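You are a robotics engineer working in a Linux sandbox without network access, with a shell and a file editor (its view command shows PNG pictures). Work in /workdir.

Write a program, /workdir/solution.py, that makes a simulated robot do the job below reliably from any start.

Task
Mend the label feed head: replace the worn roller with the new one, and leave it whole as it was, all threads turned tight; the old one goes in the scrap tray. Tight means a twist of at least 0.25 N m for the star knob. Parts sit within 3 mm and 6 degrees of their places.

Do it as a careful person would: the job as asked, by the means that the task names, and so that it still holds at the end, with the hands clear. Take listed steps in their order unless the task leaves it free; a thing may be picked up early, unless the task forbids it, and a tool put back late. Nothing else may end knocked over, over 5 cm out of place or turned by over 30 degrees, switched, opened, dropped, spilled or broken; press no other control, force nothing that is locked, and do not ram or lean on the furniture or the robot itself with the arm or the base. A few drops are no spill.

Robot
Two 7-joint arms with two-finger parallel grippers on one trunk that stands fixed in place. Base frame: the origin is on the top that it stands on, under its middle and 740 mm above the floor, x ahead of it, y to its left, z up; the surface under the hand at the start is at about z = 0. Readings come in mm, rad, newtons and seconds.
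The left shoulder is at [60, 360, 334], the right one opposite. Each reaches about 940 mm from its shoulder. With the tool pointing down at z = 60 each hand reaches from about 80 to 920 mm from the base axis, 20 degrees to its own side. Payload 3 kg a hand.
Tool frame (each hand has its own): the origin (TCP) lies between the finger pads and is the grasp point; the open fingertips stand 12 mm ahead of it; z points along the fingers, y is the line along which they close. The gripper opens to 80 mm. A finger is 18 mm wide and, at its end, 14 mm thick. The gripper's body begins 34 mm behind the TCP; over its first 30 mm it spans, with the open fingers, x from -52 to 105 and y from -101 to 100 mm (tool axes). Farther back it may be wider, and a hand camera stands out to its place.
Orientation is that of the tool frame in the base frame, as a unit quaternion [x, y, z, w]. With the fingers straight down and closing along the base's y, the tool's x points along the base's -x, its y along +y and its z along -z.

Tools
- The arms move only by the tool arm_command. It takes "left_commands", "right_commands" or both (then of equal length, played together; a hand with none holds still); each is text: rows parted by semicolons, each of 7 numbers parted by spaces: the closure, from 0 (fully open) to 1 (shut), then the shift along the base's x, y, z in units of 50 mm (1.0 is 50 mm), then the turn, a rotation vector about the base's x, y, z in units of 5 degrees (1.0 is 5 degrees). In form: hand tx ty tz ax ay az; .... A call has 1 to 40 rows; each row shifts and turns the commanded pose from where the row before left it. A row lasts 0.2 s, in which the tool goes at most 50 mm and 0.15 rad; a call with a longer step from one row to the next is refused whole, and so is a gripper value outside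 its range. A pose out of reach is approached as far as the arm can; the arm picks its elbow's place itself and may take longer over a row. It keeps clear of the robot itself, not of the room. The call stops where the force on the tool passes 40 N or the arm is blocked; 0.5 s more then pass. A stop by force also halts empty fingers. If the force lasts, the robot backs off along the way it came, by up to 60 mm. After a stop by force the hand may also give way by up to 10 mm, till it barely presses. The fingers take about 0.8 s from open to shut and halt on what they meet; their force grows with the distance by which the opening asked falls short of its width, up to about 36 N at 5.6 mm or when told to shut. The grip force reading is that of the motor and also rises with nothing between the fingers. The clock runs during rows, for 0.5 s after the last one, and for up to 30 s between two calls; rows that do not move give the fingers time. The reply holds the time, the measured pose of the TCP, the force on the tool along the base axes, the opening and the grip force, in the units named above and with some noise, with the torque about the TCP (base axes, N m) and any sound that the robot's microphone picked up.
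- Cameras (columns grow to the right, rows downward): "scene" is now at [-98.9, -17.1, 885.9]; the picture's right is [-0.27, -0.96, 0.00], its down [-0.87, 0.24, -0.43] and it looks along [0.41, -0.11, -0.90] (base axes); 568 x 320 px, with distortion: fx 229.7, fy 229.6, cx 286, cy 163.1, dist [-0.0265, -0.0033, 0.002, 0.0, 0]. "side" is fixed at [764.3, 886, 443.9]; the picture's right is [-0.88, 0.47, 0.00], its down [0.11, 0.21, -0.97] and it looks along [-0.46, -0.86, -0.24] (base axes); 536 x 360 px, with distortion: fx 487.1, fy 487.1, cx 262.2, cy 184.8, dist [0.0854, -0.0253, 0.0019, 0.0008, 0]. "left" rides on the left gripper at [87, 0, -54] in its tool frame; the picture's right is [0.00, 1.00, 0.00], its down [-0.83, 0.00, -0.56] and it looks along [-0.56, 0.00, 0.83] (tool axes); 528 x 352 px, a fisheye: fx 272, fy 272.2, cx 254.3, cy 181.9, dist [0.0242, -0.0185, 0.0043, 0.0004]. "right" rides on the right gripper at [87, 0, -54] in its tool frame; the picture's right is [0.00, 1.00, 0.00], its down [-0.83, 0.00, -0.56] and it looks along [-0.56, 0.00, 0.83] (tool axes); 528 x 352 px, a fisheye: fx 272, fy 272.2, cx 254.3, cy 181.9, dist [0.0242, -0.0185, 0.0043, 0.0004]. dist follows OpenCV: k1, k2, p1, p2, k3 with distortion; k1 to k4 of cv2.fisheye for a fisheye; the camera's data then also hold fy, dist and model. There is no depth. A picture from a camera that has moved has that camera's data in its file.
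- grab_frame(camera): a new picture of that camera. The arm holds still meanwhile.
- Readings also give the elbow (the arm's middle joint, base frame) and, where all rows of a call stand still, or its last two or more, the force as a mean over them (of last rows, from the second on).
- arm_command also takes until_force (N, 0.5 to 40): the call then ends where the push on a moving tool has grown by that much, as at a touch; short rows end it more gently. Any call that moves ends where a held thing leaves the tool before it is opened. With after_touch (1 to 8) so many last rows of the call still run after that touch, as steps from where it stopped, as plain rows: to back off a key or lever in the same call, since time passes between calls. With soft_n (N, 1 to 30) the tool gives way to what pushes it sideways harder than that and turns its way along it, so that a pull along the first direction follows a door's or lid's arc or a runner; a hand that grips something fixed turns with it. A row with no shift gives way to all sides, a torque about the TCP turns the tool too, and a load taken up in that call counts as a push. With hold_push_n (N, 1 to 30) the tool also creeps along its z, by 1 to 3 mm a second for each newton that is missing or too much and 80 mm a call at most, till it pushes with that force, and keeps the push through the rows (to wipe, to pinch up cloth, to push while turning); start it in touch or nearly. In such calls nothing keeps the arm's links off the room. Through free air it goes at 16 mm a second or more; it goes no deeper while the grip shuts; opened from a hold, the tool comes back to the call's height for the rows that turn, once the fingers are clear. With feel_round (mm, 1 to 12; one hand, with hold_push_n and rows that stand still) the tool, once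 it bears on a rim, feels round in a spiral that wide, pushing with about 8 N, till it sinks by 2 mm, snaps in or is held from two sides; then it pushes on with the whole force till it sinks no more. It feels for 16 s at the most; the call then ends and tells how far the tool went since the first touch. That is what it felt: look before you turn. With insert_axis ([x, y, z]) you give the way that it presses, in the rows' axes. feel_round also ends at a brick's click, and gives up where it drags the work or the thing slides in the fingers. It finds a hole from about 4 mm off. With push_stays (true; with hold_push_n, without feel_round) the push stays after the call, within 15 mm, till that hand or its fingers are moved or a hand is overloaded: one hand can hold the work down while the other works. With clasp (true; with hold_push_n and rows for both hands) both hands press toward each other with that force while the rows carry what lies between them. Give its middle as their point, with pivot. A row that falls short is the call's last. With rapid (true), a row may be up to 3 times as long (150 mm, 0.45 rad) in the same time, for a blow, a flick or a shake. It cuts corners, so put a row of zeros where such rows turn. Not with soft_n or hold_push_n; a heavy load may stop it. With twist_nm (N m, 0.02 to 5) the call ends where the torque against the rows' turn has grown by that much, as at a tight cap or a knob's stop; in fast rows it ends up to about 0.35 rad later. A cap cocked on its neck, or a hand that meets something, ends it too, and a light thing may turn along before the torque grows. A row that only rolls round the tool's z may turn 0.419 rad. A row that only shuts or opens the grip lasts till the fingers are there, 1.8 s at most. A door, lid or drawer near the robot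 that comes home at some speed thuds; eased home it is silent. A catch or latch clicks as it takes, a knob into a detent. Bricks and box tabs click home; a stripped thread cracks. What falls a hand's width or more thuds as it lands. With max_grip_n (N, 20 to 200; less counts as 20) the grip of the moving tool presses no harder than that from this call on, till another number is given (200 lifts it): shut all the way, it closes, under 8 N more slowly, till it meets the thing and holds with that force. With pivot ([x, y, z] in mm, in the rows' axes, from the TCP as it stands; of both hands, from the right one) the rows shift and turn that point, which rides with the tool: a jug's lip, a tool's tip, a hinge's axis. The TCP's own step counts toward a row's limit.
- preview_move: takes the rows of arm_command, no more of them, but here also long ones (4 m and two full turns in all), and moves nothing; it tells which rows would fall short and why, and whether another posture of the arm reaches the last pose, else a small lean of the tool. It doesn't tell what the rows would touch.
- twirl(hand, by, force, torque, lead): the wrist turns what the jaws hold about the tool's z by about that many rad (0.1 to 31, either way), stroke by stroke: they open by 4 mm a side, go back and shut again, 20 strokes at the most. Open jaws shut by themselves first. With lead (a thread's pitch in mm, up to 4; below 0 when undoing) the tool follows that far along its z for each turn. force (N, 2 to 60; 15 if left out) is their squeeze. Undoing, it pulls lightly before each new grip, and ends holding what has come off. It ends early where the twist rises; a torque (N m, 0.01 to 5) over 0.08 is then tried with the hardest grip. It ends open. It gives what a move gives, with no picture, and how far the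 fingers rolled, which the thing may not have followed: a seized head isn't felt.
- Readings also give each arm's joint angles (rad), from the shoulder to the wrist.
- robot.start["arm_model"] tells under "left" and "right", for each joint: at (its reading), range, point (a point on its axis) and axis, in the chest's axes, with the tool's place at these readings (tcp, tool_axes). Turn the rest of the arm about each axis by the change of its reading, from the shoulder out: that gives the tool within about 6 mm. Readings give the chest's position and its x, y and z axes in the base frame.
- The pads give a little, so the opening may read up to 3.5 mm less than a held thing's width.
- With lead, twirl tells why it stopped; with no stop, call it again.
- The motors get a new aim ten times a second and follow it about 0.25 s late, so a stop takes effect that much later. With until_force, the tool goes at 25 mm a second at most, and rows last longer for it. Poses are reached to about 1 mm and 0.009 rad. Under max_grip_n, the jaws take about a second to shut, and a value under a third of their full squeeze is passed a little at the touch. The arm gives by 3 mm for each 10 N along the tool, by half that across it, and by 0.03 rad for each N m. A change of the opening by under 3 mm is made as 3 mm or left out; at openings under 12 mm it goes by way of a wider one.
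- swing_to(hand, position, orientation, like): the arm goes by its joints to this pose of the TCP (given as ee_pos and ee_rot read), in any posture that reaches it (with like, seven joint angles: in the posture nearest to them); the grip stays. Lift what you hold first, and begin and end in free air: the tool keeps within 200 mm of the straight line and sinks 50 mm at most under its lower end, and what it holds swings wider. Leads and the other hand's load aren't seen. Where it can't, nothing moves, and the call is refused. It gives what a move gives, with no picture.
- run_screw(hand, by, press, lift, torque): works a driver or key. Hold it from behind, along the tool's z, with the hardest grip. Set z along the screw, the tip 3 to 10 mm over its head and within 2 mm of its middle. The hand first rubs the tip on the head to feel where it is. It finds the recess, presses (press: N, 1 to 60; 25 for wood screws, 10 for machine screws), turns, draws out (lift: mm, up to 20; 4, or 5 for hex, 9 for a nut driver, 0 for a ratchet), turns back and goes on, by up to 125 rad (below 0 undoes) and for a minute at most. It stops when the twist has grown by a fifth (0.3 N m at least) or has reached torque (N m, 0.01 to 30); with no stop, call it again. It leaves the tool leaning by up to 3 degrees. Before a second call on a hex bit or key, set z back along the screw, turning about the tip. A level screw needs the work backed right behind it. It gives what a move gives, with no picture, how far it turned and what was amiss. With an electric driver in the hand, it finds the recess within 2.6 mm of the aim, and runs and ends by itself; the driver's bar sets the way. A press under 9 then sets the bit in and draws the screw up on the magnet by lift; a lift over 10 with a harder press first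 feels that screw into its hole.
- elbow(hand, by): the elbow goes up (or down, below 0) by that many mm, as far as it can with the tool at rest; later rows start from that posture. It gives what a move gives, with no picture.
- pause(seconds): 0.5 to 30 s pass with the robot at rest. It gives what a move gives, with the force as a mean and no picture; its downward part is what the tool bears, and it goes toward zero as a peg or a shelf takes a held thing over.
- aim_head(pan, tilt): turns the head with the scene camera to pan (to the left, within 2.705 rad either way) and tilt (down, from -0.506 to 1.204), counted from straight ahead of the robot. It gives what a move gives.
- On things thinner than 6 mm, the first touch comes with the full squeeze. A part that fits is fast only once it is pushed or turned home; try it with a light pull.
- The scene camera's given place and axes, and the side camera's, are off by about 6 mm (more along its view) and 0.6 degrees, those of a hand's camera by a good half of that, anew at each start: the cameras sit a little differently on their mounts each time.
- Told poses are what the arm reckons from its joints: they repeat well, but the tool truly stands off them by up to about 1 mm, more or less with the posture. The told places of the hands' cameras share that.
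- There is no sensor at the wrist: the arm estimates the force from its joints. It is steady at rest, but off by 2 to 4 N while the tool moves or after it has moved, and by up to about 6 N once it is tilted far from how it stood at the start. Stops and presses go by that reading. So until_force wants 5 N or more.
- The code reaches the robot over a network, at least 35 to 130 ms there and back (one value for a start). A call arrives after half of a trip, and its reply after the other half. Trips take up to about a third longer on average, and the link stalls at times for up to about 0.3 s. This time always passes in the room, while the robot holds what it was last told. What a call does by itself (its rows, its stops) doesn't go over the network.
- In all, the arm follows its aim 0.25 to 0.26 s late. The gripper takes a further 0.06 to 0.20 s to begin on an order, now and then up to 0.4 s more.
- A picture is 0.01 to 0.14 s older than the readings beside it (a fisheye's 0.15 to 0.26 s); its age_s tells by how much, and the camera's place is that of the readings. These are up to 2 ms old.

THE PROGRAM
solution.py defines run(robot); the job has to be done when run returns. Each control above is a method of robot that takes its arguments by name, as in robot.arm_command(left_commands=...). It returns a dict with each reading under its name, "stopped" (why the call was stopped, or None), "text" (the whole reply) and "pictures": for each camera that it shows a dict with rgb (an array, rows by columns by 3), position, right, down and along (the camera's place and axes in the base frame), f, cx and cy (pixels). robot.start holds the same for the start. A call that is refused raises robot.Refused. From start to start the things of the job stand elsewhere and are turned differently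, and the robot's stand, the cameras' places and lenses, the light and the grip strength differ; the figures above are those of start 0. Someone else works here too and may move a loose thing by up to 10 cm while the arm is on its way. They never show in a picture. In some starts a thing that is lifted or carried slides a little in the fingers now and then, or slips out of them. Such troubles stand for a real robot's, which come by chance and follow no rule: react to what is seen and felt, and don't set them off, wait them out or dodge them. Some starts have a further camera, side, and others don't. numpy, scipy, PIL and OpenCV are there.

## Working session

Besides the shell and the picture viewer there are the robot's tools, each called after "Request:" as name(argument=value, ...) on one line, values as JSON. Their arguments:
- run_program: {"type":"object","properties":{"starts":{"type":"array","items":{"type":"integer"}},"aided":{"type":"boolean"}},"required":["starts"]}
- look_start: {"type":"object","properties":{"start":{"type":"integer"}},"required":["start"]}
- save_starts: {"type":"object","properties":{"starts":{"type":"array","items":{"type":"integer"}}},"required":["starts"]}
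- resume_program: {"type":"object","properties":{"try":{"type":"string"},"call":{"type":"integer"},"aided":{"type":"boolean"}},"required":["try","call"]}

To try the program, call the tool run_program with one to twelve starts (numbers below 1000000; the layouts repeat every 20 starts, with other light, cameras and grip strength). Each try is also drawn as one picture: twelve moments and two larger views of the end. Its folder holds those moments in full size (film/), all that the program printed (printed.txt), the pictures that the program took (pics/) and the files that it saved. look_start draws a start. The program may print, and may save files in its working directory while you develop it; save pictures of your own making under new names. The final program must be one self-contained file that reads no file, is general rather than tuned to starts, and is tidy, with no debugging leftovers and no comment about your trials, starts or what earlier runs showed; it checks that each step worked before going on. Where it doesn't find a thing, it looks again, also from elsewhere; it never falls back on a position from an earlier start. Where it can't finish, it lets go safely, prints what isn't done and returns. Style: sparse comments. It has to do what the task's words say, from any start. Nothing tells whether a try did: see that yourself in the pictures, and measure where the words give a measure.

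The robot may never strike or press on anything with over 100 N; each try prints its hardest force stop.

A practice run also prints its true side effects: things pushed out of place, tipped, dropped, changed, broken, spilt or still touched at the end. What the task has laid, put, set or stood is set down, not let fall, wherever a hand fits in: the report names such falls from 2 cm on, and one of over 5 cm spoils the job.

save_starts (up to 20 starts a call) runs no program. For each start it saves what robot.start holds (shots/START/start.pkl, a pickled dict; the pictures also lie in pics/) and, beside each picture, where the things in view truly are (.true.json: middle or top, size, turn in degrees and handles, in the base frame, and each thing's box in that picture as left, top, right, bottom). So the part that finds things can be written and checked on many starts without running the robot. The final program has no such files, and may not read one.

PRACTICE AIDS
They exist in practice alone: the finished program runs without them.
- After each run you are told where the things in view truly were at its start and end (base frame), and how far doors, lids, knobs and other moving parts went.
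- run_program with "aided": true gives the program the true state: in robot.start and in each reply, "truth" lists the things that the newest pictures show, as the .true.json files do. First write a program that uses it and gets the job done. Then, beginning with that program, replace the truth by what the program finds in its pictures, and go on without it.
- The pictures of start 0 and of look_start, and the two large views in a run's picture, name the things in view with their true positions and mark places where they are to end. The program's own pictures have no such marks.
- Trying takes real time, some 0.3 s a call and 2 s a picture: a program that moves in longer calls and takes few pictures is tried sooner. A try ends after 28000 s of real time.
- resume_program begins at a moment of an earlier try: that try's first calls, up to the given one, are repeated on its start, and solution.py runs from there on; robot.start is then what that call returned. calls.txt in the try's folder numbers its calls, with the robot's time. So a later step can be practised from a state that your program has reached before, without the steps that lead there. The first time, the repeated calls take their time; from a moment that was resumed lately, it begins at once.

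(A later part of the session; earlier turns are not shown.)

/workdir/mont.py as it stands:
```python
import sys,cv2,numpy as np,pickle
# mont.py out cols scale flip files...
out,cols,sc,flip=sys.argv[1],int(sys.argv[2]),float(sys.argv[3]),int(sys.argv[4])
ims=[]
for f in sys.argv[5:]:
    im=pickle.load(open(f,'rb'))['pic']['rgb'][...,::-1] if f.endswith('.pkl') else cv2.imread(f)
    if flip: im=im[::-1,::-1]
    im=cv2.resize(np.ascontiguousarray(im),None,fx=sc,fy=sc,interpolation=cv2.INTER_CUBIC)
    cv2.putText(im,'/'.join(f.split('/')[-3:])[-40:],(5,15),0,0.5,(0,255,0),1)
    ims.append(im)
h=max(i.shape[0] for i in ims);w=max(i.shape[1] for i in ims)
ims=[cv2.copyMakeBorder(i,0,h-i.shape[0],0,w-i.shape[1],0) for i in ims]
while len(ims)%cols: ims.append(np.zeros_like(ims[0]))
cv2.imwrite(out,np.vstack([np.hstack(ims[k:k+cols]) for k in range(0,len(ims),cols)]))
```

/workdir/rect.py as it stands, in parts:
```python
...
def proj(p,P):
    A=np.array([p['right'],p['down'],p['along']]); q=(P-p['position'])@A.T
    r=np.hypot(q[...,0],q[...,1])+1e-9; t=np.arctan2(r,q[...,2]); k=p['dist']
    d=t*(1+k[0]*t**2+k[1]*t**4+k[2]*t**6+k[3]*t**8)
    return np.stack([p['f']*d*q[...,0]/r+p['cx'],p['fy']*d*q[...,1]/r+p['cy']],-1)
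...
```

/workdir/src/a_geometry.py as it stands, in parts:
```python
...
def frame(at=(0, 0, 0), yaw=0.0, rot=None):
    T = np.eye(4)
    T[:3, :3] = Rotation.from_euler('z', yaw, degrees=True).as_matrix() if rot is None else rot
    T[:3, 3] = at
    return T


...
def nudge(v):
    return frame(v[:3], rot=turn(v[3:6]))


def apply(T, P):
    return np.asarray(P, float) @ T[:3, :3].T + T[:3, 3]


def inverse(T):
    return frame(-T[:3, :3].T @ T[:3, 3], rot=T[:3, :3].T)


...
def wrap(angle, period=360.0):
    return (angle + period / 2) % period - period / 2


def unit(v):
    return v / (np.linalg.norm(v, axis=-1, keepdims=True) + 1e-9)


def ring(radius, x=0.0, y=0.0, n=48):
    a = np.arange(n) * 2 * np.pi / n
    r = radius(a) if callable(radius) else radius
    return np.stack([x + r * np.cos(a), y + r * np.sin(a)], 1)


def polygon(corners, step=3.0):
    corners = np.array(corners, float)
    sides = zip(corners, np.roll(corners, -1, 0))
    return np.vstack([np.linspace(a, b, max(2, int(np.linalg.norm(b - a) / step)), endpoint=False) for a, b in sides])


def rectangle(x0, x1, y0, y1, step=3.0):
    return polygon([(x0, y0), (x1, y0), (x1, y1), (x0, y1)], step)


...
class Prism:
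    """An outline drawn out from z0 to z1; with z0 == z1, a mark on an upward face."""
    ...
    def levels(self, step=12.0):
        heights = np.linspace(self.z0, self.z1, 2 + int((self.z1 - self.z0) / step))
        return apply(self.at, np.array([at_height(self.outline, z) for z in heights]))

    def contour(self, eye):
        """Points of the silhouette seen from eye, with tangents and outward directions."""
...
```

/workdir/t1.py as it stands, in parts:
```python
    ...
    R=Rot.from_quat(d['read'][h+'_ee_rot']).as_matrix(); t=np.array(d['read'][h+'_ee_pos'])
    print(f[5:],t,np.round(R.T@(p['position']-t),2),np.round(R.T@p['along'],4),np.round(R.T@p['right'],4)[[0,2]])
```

View /workdir/tmp/a.png

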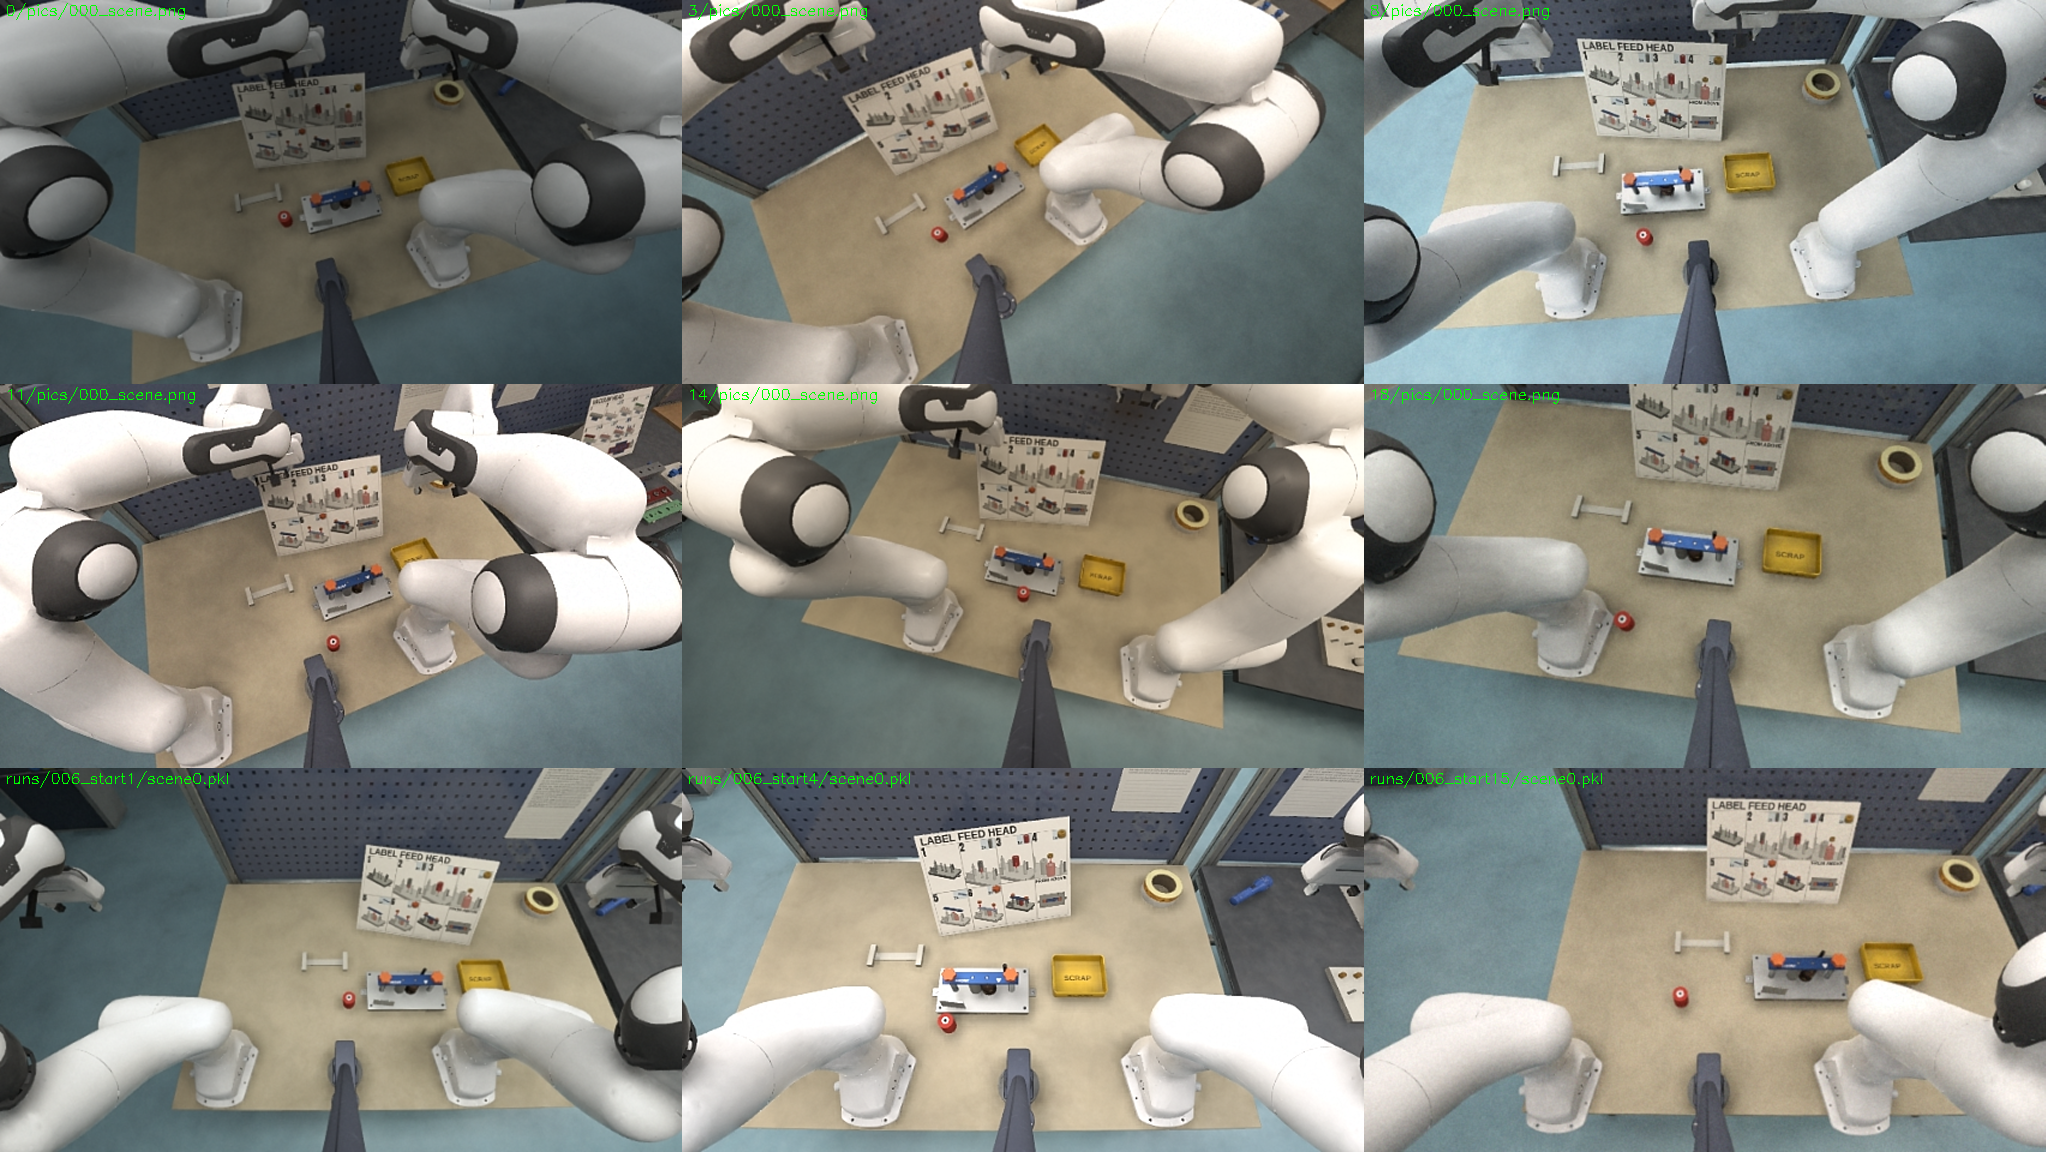

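```bash
cd /workdir && R=runs/008_start0; python mont.py tmp/c.png 4 0.95 1 $R/h_k_bench.pkl $R/h_bridge_on.pkl $R/h_b1.pkl $R/h_b2.pkl $R/h_b5.pkl $R/h_b9.pkl $R/h_c0.pkl $R/h_c2.pkl $R/h_c4.pkl $R/h_c7.pkl $R/h_w0.pkl $R/h_w2.pkl $R/h_bare0.pkl $R/h_n2.pkl $R/h_n3.pkl runs/009_start0/h_k1_0.pkl && echo ok
```

```text
ok
```

View /workdir/tmp/c.png

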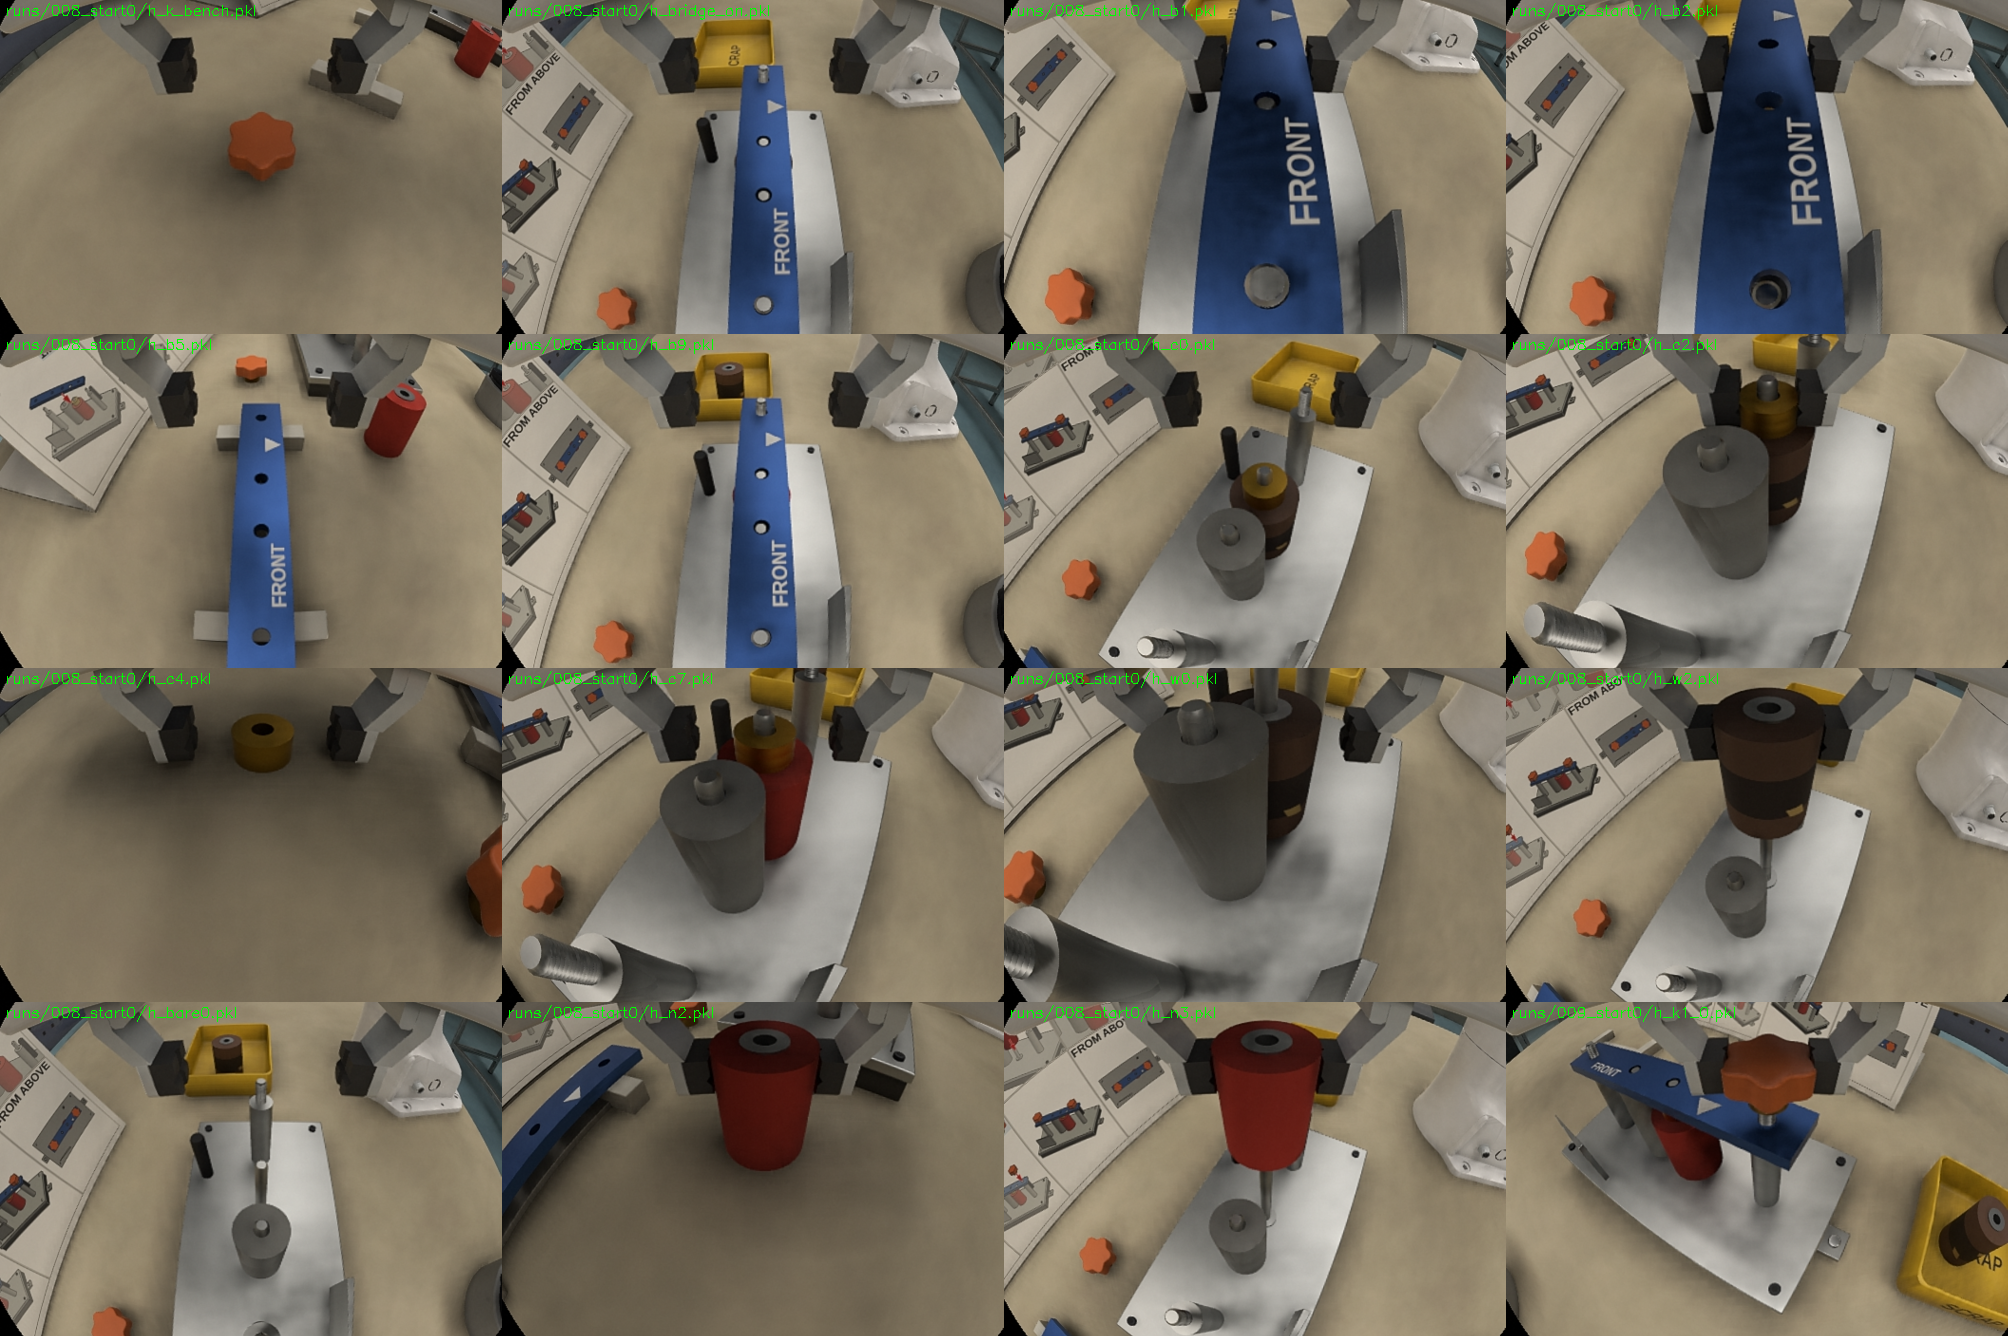

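```bash
cd /workdir && python -c "
import json,glob,pickle,numpy as np
for s in range(20):
    T={}
    for f in glob.glob(f'shots/{s}/pics/*.true.json'):
        for t in json.load(open(f))['things']:
            if 'centre' in t: T[t['name']]=t
    st=pickle.load(open(f'shots/{s}/start.pkl','rb'))
    h=np.array(T['blue bridge']['centre'][:2]); n=np.array(T['new roller']['centre'][:2]) if 'new roller' in T else np.zeros(2)
    L,R=np.array([60,360]),np.array([60,-360])
    print(s,h,n,'rL %d rR %d'%(np.linalg.norm(n-L),np.linalg.norm(n-R)),'leaf',T['leaflet']['centre'][:2],T['leaflet']['yaw'],'L',np.round(st['left_ee_pos']),'R',np.round(st['right_ee_pos']),sorted(set(T)-{'blue bridge','new roller','leaflet','star knob','worn roller','drive roller','scrap tray','parts rest'}))
"
```

```text
0 [ 255. -100.] [256.  91.] rL 332 rR 491 leaf [558.0, -56.0] -99.0 L [485. -24. 390.] R [ 412. -403.  380.] []
1 [ 255. -200.] [218. -14.] rL 406 rR 380 leaf [568.0, -270.0] -101.0 L [558. -54. 315.] R [ 288. -431.  390.] ['brass collar']
2 [ 255. -200.] [  83. -100.] rL 460 rR 261 leaf [554.0, -216.0] -82.0 L [484. -34. 339.] R [ 363. -484.  375.] []
3 [ 255. -150.] [217.  48.] rL 349 rR 437 leaf [582.0, -150.0] -98.0 L [571. -12. 410.] R [ 353. -377.  363.] ['brass collar']
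4 [255. 100.] [156. 190.] rL 195 rR 558 leaf [574.0, 61.0] -79.0 L [477. 308. 333.] R [560. -91. 368.] ['brass collar']
5 [ 305. -200.] [177.  28.] rL 352 rR 405 leaf [640.0, -165.0] -91.0 L [592. -40. 399.] R [ 301. -418.  404.] ['brass collar']
6 [ 305. -200.] [315.  17.] rL 427 rR 455 leaf [597.0, -274.0] -76.0 L [596. -57. 308.] R [ 402. -500.  402.] ['brass collar']
7 [305.  50.] [213. 274.] rL 175 rR 652 leaf [552.0, -77.0] -92.0 L [607. 262. 376.] R [ 592. -154.  315.] []
8 [255. 100.] [112. 153.] rL 213 rR 515 leaf [551.0, 101.0] -97.0 L [424. 376. 377.] R [ 542. -122.  323.] []
9 [255. 100.] [405. 200.] rL 380 rR 657 leaf [561.0, 98.0] -93.0 L [546. 401. 389.] R [ 539. -103.  386.] ['brass collar']
10 [255. 100.] [112. 202.] rL 166 rR 564 leaf [553.0, 219.0] -85.0 L [424. 361. 371.] R [480. -68. 383.] []
11 [ 255. -200.] [104. -73.] rL 435 rR 290 leaf [565.0, -212.0] -97.0 L [557. -56. 319.] R [ 350. -470.  330.] ['brass collar']
12 [305.  50.] [157. 209.] rL 179 rR 577 leaf [631.0, -18.0] -91.0 L [456. 275. 318.] R [ 597. -157.  372.] ['brass collar']
13 [255. 100.] [150. 161.] rL 218 rR 528 leaf [521.0, -31.0] -100.0 L [456. 364. 330.] R [530. -40. 365.] ['brass collar']
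14 [255. 100.] [164.  81.] rL 297 rR 453 leaf [561.0, 127.0] -81.0 L [467. 309. 315.] R [ 663. -121.  399.] []
15 [ 305. -250.] [238.  76.] rL 335 rR 470 leaf [670.0, -201.0] -91.0 L [ 549. -111.  309.] R [ 452. -497.  310.] ['brass collar']
16 [ 305. -150.] [173.  24.] rL 354 rR 400 leaf [620.0, -81.0] -80.0 L [485.  -2. 356.] R [ 444. -491.  368.] ['brass collar']
17 [255. 100.] [164. 186.] rL 202 rR 555 leaf [606.0, 112.0] -90.0 L [529. 413. 315.] R [531. -74. 387.] ['brass collar']
18 [255. 100.] [ 56. 233.] rL 127 rR 593 leaf [593.0, 89.0] -89.0 L [468. 404. 367.] R [558. -43. 364.] []
19 [255. 100.] [342. 176.] rL 336 rR 605 leaf [580.0, 14.0] -99.0 L [419. 380. 407.] R [ 535. -113.  379.] ['brass collar']
```

```bash
cd /workdir && cat > tmp/v0.py <<'EOF'
import sys,pickle,numpy as np,cv2
sys.path.insert(0,'.')
from rect import proj
from scipy.spatial.transform import Rotation as Rot
ims=[]
for f in ['runs/006_start1/cal0.pkl','runs/008_start0/h_c4.pkl','runs/008_start0/h_n2.pkl','runs/009_start0/h_k1_0.pkl']:
    d=pickle.load(open(f,'rb')); p=d['pic']; h=d['hand']
    R=Rot.from_quat(d['read'][h+'_ee_rot']).as_matrix(); t=np.array(d['read'][h+'_ee_pos']); w=d['read'][h+'_gripper_width']
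    im=cv2.resize(p['rgb'][...,::-1],None,fx=3,fy=3,interpolation=cv2.INTER_CUBIC)
    im=np.clip(im*1.5,0,255).astype(np.uint8)
    for s in (1,-1):
        for x,col in ((9,(0,255,0)),(-9,(0,0,255))):
            for y in (0,10,20,30,40):
                for z in (12,0,-10,-20,-34):
                    uv=proj(p,t+R@np.array([x,s*(w/2+y),z]))
                    cv2.circle(im,tuple(((uv+.5)*3-.5).round().astype(int)),3,col,-1)
    ims.append(im[::-1,::-1][:450])
    print(w)
cv2.imwrite('tmp/a.png',np.vstack(ims))
EOF
python tmp/v0.py
```

```text
80.1
55.6
39.3
31.4
```

View /workdir/tmp/a.png

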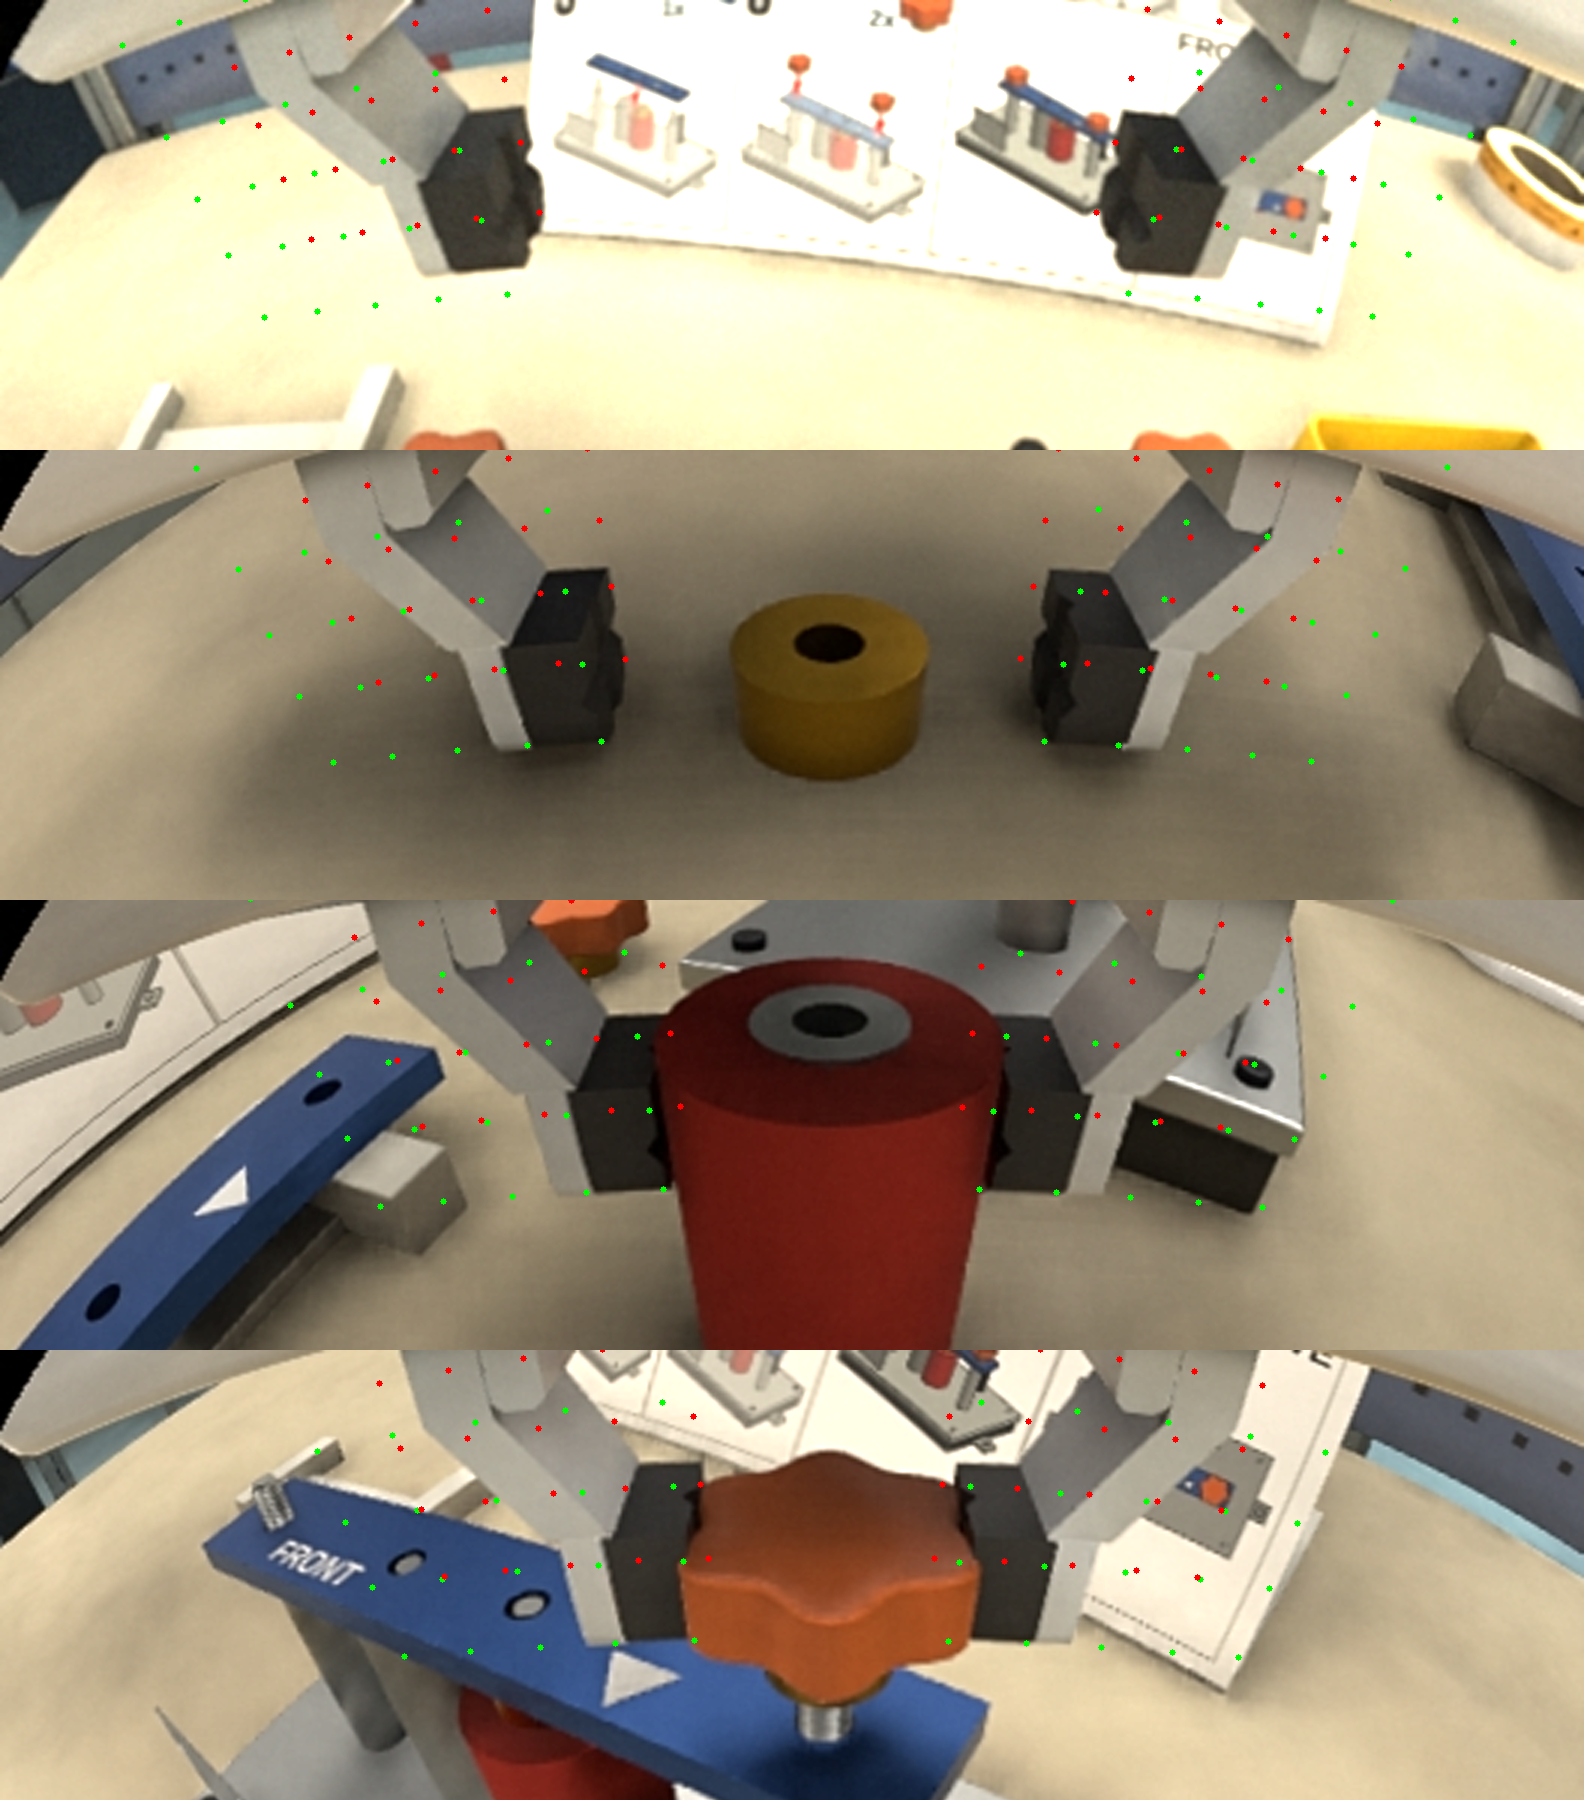

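```bash
cd /workdir && sed -i '/^from scipy.optimize/d' src/a_geometry.py && cat > src/b_vision.py <<'EOF'
# Hue, its tolerance and the least saturation, in the plane of log(red/green) and log(green/blue).
HUES = {'red': (10, 14, 0.45), 'orange': (39, 16, 0.42), 'yellow': (77, 20, 0.5), 'blue': (-130, 35, 0.3)}


def camera_pose(picture):
    axes = np.column_stack([picture['right'], picture['down'], picture['along']])
    return frame(picture['position'], rot=Rotation.from_matrix(axes).as_matrix())


class View:
    """A picture with the pose of its camera."""

    def __init__(self, picture, pose):
        self.pose = pose
        self.rgb = cv2.GaussianBlur(picture['rgb'].astype(np.float32), (0, 0), 0.6)
        self.focal = np.array([picture['f'], picture.get('fy', picture['f'])])
        self.centre = np.array([picture['cx'], picture['cy']])
        self.dist = np.array(picture.get('dist', np.zeros(5)), float)
        self.fisheye = picture.get('model') == 'fisheye'
        logs = np.log(self.rgb + 6)
        self.chroma = logs[..., :2] - logs[..., 1:]
        self.brightness = np.log(self.rgb.mean(2) + 6)
        self.hidden = np.zeros(self.rgb.shape[:2], np.uint8)
        self.tints = {}

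    def project(self, Q):
        """Pixels of points given in the camera's axes."""
        k = self.dist
        if self.fisheye:
            r = np.hypot(Q[..., :1], Q[..., 1:2]) + 1e-9
            t = np.minimum(np.arctan2(r, Q[..., 2:]), 1.6)
            xy = Q[..., :2] / r * t * (1 + t**2 * (k[0] + t**2 * (k[1] + t**2 * (k[2] + t**2 * k[3]))))
        else:
            xy = Q[..., :2] / np.maximum(Q[..., 2:], 1.0)
            r2 = np.minimum(np.sum(xy**2, -1, keepdims=True), 3.0)
            skew = 2 * xy * np.sum(xy * k[[3, 2]], -1, keepdims=True) + r2 * k[[3, 2]]
            xy = xy * (1 + r2 * (k[0] + r2 * (k[1] + r2 * k[4]))) + skew
        return xy * self.focal + self.centre

    def pixels(self, P):
        return self.project(apply(inverse(self.pose), P))

    def on_level(self, pixel, z):
        """Where the ray of a pixel meets the height z; None if it doesn't."""
        K = np.array([[self.focal[0], 0, self.centre[0]], [0, self.focal[1], self.centre[1]], [0, 0, 1]])
        undistort = cv2.fisheye.undistortPoints if self.fisheye else cv2.undistortPoints
        ray = self.pose[:3, :3] @ np.append(undistort(np.array([[pixel]], float), K, self.dist).ravel(), 1)
        return self.pose[:3, 3] + ray * (z - self.pose[2, 3]) / ray[2] if unit(ray)[2] < -0.15 else None

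    def tint(self, colour):
        """How much each pixel has of a colour."""
        if colour not in self.tints:
            if colour in HUES:
                hue, tolerance, least = HUES[colour]
                off = np.abs(wrap(np.degrees(np.arctan2(self.chroma[..., 1], self.chroma[..., 0])) - hue))
                strength = np.linalg.norm(self.chroma, axis=2) / least
                tint = np.clip(2 * strength - 1.5, 0, 1) * np.clip(2.5 - 2 * off / tolerance, 0, 1)
            elif colour == 'grey':
                tint = -2 * np.linalg.norm(self.chroma, axis=2)
            else:
                tint = self.brightness * (2 if colour == 'light' else -2)
            self.tints[colour] = tint.astype(np.float32)
        return self.tints[colour]

    @staticmethod
    def sample(image, where, outside=0):
        where = where.astype(np.float32)
        return cv2.remap(image, where[..., 0], where[..., 1], cv2.INTER_LINEAR, borderValue=outside)

    def cover(self, shapes, T):
        """The pixels that a part at the pose T takes up."""
        mask = np.zeros_like(self.hidden)
        for shape in shapes:
            if shape.z1 > shape.z0:
                rings = np.round(16 * self.pixels(apply(T, shape.levels()))).astype(np.int32)
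                for outline in rings:
                    cv2.fillPoly(mask, [outline], 1, shift=4)
                for low, high in zip(rings, rings[1:]):
                    for side in np.stack([low, high, np.roll(high, 1, 0), np.roll(low, 1, 0)], 1):
                        cv2.fillConvexPoly(mask, side, 1, shift=4)
        return mask

    def edges(self, shape, T, reach):
        """Pairs points of a shape's outline (pose T in the camera's axes) with edges in the picture."""
        P, tangent, outward = shape.contour(inverse(T)[:3, 3])
        at = self.project(apply(T, P))
        across = unit(self.project(apply(T, P + 0.3 * tangent)) - at)[:, ::-1] * (1, -1)
        across *= np.sign(np.sum(across * (self.project(apply(T, P + 0.3 * outward)) - at), 1))[:, None]
        if not len(P):
            return P, at, across, np.zeros(0)
        steps = np.arange(-reach - 3, reach + 3.1, 0.5)
        where = at[:, None] + steps[:, None] * across[:, None]
        seen = self.sample(self.hidden, where[:, 4:-4], 1).max(1) == 0
        rgb, tint = self.sample(self.rgb, where), self.sample(self.tint(shape.colour), where)
        slope = np.linalg.norm(rgb[:, 7:-5] - rgb[:, 5:-7], axis=2)
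        match = np.clip(tint[:, 2:-10] - tint[:, 10:-2], 0, 1)
        steps, rows = steps[6:-6], np.arange(len(P))
        peak = (slope[:, 1:-1] >= slope[:, :-2]) & (slope[:, 1:-1] > slope[:, 2:])
        merit = (np.sqrt(slope) * match * np.exp(-0.5 * (steps / reach)**2))[:, 1:-1] * peak
        best = merit.argmax(1) + 1
        before, top, after = (slope[rows, best + i] for i in (-1, 0, 1))
        shift = steps[best] + np.clip(0.25 * (after - before) / np.maximum(2 * top - before - after, 1e-3), -0.5, 0.5)
        weight = np.clip(2 * match[rows, best] - 0.3, 0, 1) * np.clip(top / 6, 0, 1) * (merit.max(1) > 0)
        return P[seen], (at + shift[:, None] * across)[seen], across[seen], weight[seen]

    def blobs(self, colour, least=6):
        """Middles and areas of the patches of a colour."""
        mask = ((self.tint(colour) > 0.5) & (self.hidden == 0)).astype(np.uint8)
        mask = cv2.morphologyEx(mask, cv2.MORPH_CLOSE, np.ones((3, 3), np.uint8))
        _, labels, stats, middles = cv2.connectedComponentsWithStats(mask)
        return [(middles[i], labels == i) for i in np.argsort(-stats[:, 4]) if i and stats[i, 4] >= least]


def fit(terms, spread, reaches=(10, 6, 3, 2, 2)):
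    """Adjusts the numbers v till outlines lie on edges; terms(v) lists (view, shape, pose in the camera's axes).

    Returns v, which is held near zero by spread, and the share of the outline that lies on edges.
    """
    spread = np.array(spread, float)
    v = np.zeros(len(spread))
    for reach in reaches:
        found = [view.edges(shape, T, reach) for view, shape, T in terms(v)]
        trust = np.concatenate([weight for *_, weight in found])

        def errors(v):
            return np.concatenate([np.sum((view.project(apply(T, P)) - at) * across, 1)
                                   for (view, _, T), (P, at, across, _) in zip(terms(v), found)])

        error = errors(v)
        J = np.column_stack([(errors(v + step) - error) / 0.01 for step in 0.01 * np.eye(len(v))])
        step = np.zeros(len(v))
        for scale in (1.0, 0.6, 0.4, 0.25):
            weight = trust / (1 + ((error + J @ step) / (scale * reach))**2)
            step = -np.linalg.solve(J.T @ (J * weight[:, None]) + np.diag(spread**-2),
                                    J.T @ (weight * error) + v / spread**2)
        v = v + step
    return v, np.sum((np.abs(errors(v)) < 1.0) & (trust > 0.2)) / max(len(trust), 20)
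EOF
cat > tmp/dev.py <<'EOF'
import sys,glob,pickle,json
src=''.join(open(f).read()+'\n\n' for f in sorted(glob.glob('/workdir/src/[a-z]_*.py')))
exec(compile(src,'all','exec'))
def load(f):
    d=pickle.load(open(f,'rb')); return d
def toolpose(d):
    h=d['hand']; return frame(d['read'][h+'_ee_pos'],rot=Rotation.from_quat(d['read'][h+'_ee_rot']).as_matrix())
def draw(view,items,scale=3,gain=1.2,flip=True,box=None):
    im=cv2.resize(view.rgb[...,::-1],None,fx=scale,fy=scale,interpolation=cv2.INTER_CUBIC)
    im=np.clip(im*gain,0,255).astype(np.uint8)
    for c in cv2.findContours(cv2.resize(view.hidden,None,fx=scale,fy=scale,interpolation=0),cv2.RETR_LIST,cv2.CHAIN_APPROX_NONE)[0]:
        cv2.polylines(im,[c],True,(255,0,255),1)
    for shape,T in items:
        P,at,across,w=view.edges(shape,T,2)
        uv=view.project(apply(T,P))
        for u,a,ww,ac in zip(uv,at,w,across):
            good=ww>0.2 and abs((u-a)@ac)<1
            cv2.circle(im,tuple(np.round(((u+.5)*scale-.5)*16).astype(int)),20,(0,255,0) if good else (0,0,255),-1,cv2.LINE_AA,4)
    if flip: im=im[::-1,::-1]
    return np.ascontiguousarray(im)
def sheet(ims,cols,out='/workdir/tmp/a.png'):
    h=max(i.shape[0] for i in ims);w=max(i.shape[1] for i in ims)
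    ims=[cv2.copyMakeBorder(i,0,h-i.shape[0],0,w-i.shape[1],0) for i in ims]
    while len(ims)%cols: ims.append(np.zeros_like(ims[0]))
    cv2.imwrite(out,np.vstack([np.hstack(ims[k:k+cols]) for k in range(0,len(ims),cols)]))
EOF
cat > tmp/v1.py <<'EOF'
exec(open('/workdir/tmp/dev.py').read())
np.set_printoptions(precision=2,suppress=True,linewidth=200)
HEAD={1:(255,-200),4:(255,100),7:(305,50),15:(305,-250)}
for st in HEAD:
    for n in ('cal0','cal1','cal2','cal3','knob0','knob1','new0','new1'):
        d=load(f'runs/006_start{st}/{n}.pkl'); M=inverse(toolpose(d))@camera_pose(d['pic'])
        print(st,n,M[:3,3],Rotation.from_matrix(M[:3,:3]).as_euler('zyx',degrees=True),d['read'][d['hand']+'_ee_pos'],d['read'][d['hand']+'_ee_rot'])
EOF
python tmp/v1.py
```

```text
1 cal0 [ 86.9  -0.2 -53.6] [ 90.05 -34.13   0.  ] [255.4, -200.4, 200.2] [0.0, 1.0, 0.0, 0.0]
1 cal1 [ 86.75  -0.2  -53.25] [ 89.97 -34.22   0.05] [255.9, -201.1, 199.8] [0.706, 0.708, 0.0, 0.002]
1 cal2 [ 86.21   0.16 -53.46] [ 90.04 -34.32   0.12] [255.8, -200.8, 200.1] [1.0, 0.002, 0.002, 0.002]
1 cal3 [ 86.47   0.22 -53.41] [ 90.04 -34.34  -0.05] [255.7, -200.8, 200.3] [0.907, -0.421, 0.002, 0.001]
1 knob0 [ 86.1   -0.1  -53.79] [ 90.01 -34.17   0.09] [255.3, -122.2, 158.9] [0.707, 0.707, -0.002, 0.002]
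1 knob1 [ 86.55   0.   -53.76] [ 90.01 -34.16   0.08] [254.2, -278.3, 160.0] [0.707, 0.707, 0.001, -0.001]
1 new0 [ 86.3   -0.25 -54.  ] [ 90.07 -34.18   0.19] [218.4, -14.5, 200.2] [0.707, 0.707, 0.001, 0.001]
1 new1 [ 86.5    0.15 -53.7 ] [ 90.05 -34.17   0.21] [217.8, -13.7, 140.1] [0.707, 0.707, 0.001, 0.001]
4 cal0 [ 86.3  -0.5 -54.2] [ 89.96 -34.22  -0.03] [254.1, 99.3, 199.8] [0.0, 1.0, 0.0, 0.0]
4 cal1 [ 87.3   -0.32 -54.  ] [ 89.94 -34.22   0.07] [254.5, 99.7, 199.5] [0.708, -0.707, -0.001, 0.001]
4 cal2 [ 86.92   0.56 -53.78] [ 89.98 -34.29  -0.01] [254.9, 99.7, 200.3] [1.0, 0.001, 0.003, -0.002]
4 cal3 [ 86.54   0.47 -53.8 ] [ 89.89 -34.21  -0.08] [254.7, 99.3, 200.1] [0.907, 0.422, 0.0, 0.0]
4 knob0 [ 87.    -0.35 -53.99] [ 89.97 -34.19  -0.04] [254.6, 178.0, 159.4] [-0.707, 0.707, 0.001, 0.003]
4 knob1 [ 87.2   -0.35 -54.3 ] [ 89.93 -34.22  -0.02] [255.3, 22.1, 160.0] [0.707, -0.707, -0.001, 0.001]
4 new0 [ 87.3   -0.55 -54.1 ] [ 89.88 -34.16  -0.04] [155.6, 189.9, 199.3] [0.707, -0.707, -0.001, 0.001]
4 new1 [ 87.2   -0.55 -53.8 ] [ 89.9  -34.19  -0.01] [156.0, 190.1, 140.3] [0.707, -0.707, -0.001, 0.001]
7 cal0 [ 86.8  -1.  -54.2] [ 89.96 -34.29  -0.08] [305.3, 51.1, 200.0] [0.0, 1.0, 0.0, 0.0]
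7 cal1 [ 87.78   0.23 -54.28] [ 90.14 -34.29   0.16] [305.6, 51.1, 199.8] [0.707, -0.707, -0.001, 0.002]
7 cal2 [ 86.48   0.9  -54.35] [ 90.01 -34.12   0.12] [305.5, 51.2, 199.9] [1.0, 0.0, -0.002, 0.0]
7 cal3 [ 85.88   0.6  -54.36] [ 90.03 -34.12   0.07] [305.1, 50.6, 199.7] [0.906, 0.423, -0.001, 0.0]
7 knob0 [ 87.55   0.19 -54.15] [ 90.08 -34.35   0.1 ] [305.0, 127.9, 160.2] [0.709, -0.705, 0.001, 0.001]
7 knob1 [ 87.4  -0.  -54.2] [ 90.1  -34.28   0.05] [305.1, -28.1, 160.5] [-0.706, 0.708, -0.001, 0.001]
7 new0 [ 87.48   0.18 -54.18] [ 90.07 -34.33   0.11] [225.8, 243.6, 199.3] [-0.706, 0.708, -0.001, 0.0]
7 new1 [ 87.4  -0.1 -54. ] [ 89.93 -34.28  -0.03] [213.3, 273.9, 140.8] [0.708, -0.706, -0.001, 0.001]
15 cal0 [ 85.99  -0.07 -53.77] [ 89.87 -34.16  -0.06] [305.0, -251.4, 199.9] [0.001, 1.0, 0.0, 0.001]
15 cal1 [ 86.52   0.22 -53.62] [ 90.   -34.22   0.  ] [305.6, -250.9, 200.5] [0.706, 0.708, 0.0, 0.001]
15 cal2 [ 86.82   0.18 -53.66] [ 89.93 -34.3   -0.12] [305.4, -251.0, 200.2] [1.0, 0.0, 0.002, -0.003]
15 cal3 [ 86.6   -0.06 -53.83] [ 89.87 -34.17  -0.08] [305.5, -250.8, 200.5] [0.906, -0.423, -0.001, -0.001]
15 knob0 [ 86.5    0.52 -53.4 ] [ 89.95 -34.27   0.07] [305.0, -171.3, 159.6] [0.707, 0.708, 0.0, 0.0]
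15 knob1 [ 86.5    0.22 -53.4 ] [ 89.9  -34.22  -0.  ] [304.8, -327.6, 159.8] [0.707, 0.708, 0.0, 0.0]
15 new0 [ 86.83  -0.01 -54.02] [ 89.94 -34.25   0.05] [238.8, 75.3, 200.5] [0.71, 0.704, -0.001, 0.0]
15 new1 [ 86.73   0.12 -53.63] [ 89.99 -34.31  -0.03] [238.0, 76.0, 139.9] [0.706, 0.708, 0.002, -0.001]
```

```bash
cd /workdir && cat > tmp/v2.py <<'EOF'
exec(open('/workdir/tmp/dev.py').read())
np.set_printoptions(precision=2,suppress=True,linewidth=200)
import time
HEAD={1:(255,-200),4:(255,100),7:(305,50),15:(305,-250)}
MOUNT=frame((87,0,-54),rot=np.column_stack([(0,1,0),(-0.8269,0,-0.5623),(-0.5623,0,0.8269)]))
def star(a): return 16.45+1.85*np.cos(6*a)
STAR=Prism(ring(star,n=72),11,23,'orange')
BR=[Prism(rectangle(-98,98,-16,16),0,8,'blue'),Prism(polygon([(39.4,-2.5),(46.7,-14.2),(54,-2.5)],1.5),8,8,'light')]+[Prism(ring(4.5,x,n=16),8,8,'dark') for x in (-20,16.5)]
SCREWS=[Prism(ring(4,x,y,16),29,32,'dark') for x in (-113,113) for y in (-52,52)]
def fingers(w):
    out=[]
    for s in (1,-1):
        R=np.column_stack([(0,s,0),(0,0,1),(s,0,0)])
        out.append(Prism(polygon(np.array([(0,12),(0,-7),(8,-7),(17,-16),(17,-45),(30,-45),(30,-16),(15,-2),(14,12)])[::1]+(w/2,0),8),-9,9,at=frame(rot=R)))
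    return out
ims=[]
for mode in 'AB':
  for st,hc in HEAD.items():
    views=[];tools=[]
    for n in ('cal0','cal1','cal2','cal3'):
        d=load(f'runs/006_start{st}/{n}.pkl'); C=camera_pose(d['pic'])
        tool=C@inverse(MOUNT)
        if mode=='A': tool[:3,3]=d['read'][d['hand']+'_ee_pos']
        v=View(d['pic'],tool@MOUNT); v.hidden=cv2.dilate(v.cover(fingers(80),tool),np.ones((13,13),np.uint8))
        views.append(v);tools.append(tool)
    H0=frame((hc[0]+2,hc[1]-2,0),-90)
    def terms(v):
        H=H0@frame((v[0],v[1],0),v[2]); M=nudge(v[5:11])@MOUNT; out=[]
        for k,(view,tool) in enumerate(zip(views,tools)):
            T=inverse(frame(v[11+3*k:14+3*k])@tool@M)@H
            out+=[(view,s,T@frame((0,0,98))) for s in BR]+[(view,s,T) for s in SCREWS]
            out+=[(view,STAR,T@frame((x,0,106),a)) for x,a in ((-78,v[3]),(78,v[4]))]
        return out
    t=time.time()
    v,q=fit(terms,[10,10,5,20,20,3,3,3,.4,.4,.4]+[.05]*12,(14,10,6,3,2,2))
    H=H0@frame((v[0],v[1],0),v[2])
    print(mode,st,'head err',H[:2,3]-hc,v[2:5],'mount',v[5:11],'q %.2f'%q,'t %.1f'%(time.time()-t)); print('     ',v[11:])
    if mode=='A' and st in (1,4):
        for view in views[:2]: ims.append(draw(view,[(s,T) for vv,s,T in terms(v) if vv is view],2))
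sheet(ims,2)
EOF
python tmp/v2.py
```

```text
A 1 head err [-0.2  -0.11] [-0.   -0.08  0.48] mount [ 2.88  0.69 -1.18  0.34  0.26  0.02] q 0.64 t 1.3
      [-0.02 -0.01 -0.    0.01 -0.01 -0.    0.   -0.    0.    0.    0.02  0.  ]
A 4 head err [-0.03 -0.01] [-0.42 -0.08 -0.1 ] mount [ 2.28  2.86  2.38 -0.44  0.12  0.  ] q 0.63 t 1.3
      [-0.01 -0.01 -0.    0.    0.    0.   -0.01  0.01  0.01  0.02 -0.   -0.01]
A 7 head err [0.31 0.14] [0.04 0.16 0.01] mount [-4.21 -0.76  2.32 -0.19 -0.08  0.  ] q 0.67 t 1.3
      [-0.    0.    0.01  0.   -0.   -0.   -0.01  0.    0.    0.01 -0.   -0.01]
A 15 head err [ 0.31 -0.12] [ 0.15 -0.15  0.19] mount [-3.5   3.18 -1.73  0.13 -0.2   0.01] q 0.66 t 1.7
      [ 0.02 -0.01  0.01 -0.01  0.02 -0.02  0.01 -0.01  0.   -0.01 -0.    0.  ]
B 1 head err [-0.58 -0.11] [ 0.   -0.11  0.36] mount [ 3.38  0.53 -1.68  0.25  0.21 -0.02] q 0.64 t 1.2
      [-0.    0.01  0.01 -0.02 -0.02  0.01  0.03 -0.   -0.02 -0.01  0.01  0.  ]
B 4 head err [ 0.4  -0.51] [-0.42 -0.02 -0.18] mount [ 2.71  2.75  2.41 -0.46  0.06 -0.02] q 0.63 t 1.2
      [-0.02 -0.01 -0.01  0.    0.02  0.01  0.01  0.01  0.    0.01 -0.02  0.  ]
B 7 head err [ 0.28 -0.74] [ 0.04  0.27 -0.03] mount [-3.91 -0.72  2.59 -0.19 -0.07  0.  ] q 0.67 t 1.2
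      [-0.01 -0.    0.    0.    0.01 -0.   -0.   -0.    0.    0.   -0.   -0.  ]
B 15 head err [ 0.53 -0.2 ] [ 0.19 -0.06  0.2 ] mount [-2.82  3.13 -1.95  0.18 -0.28 -0.01] q 0.67 t 1.2
      [-0.01 -0.01  0.    0.02  0.   -0.   -0.01  0.    0.01  0.    0.01 -0.  ]
```

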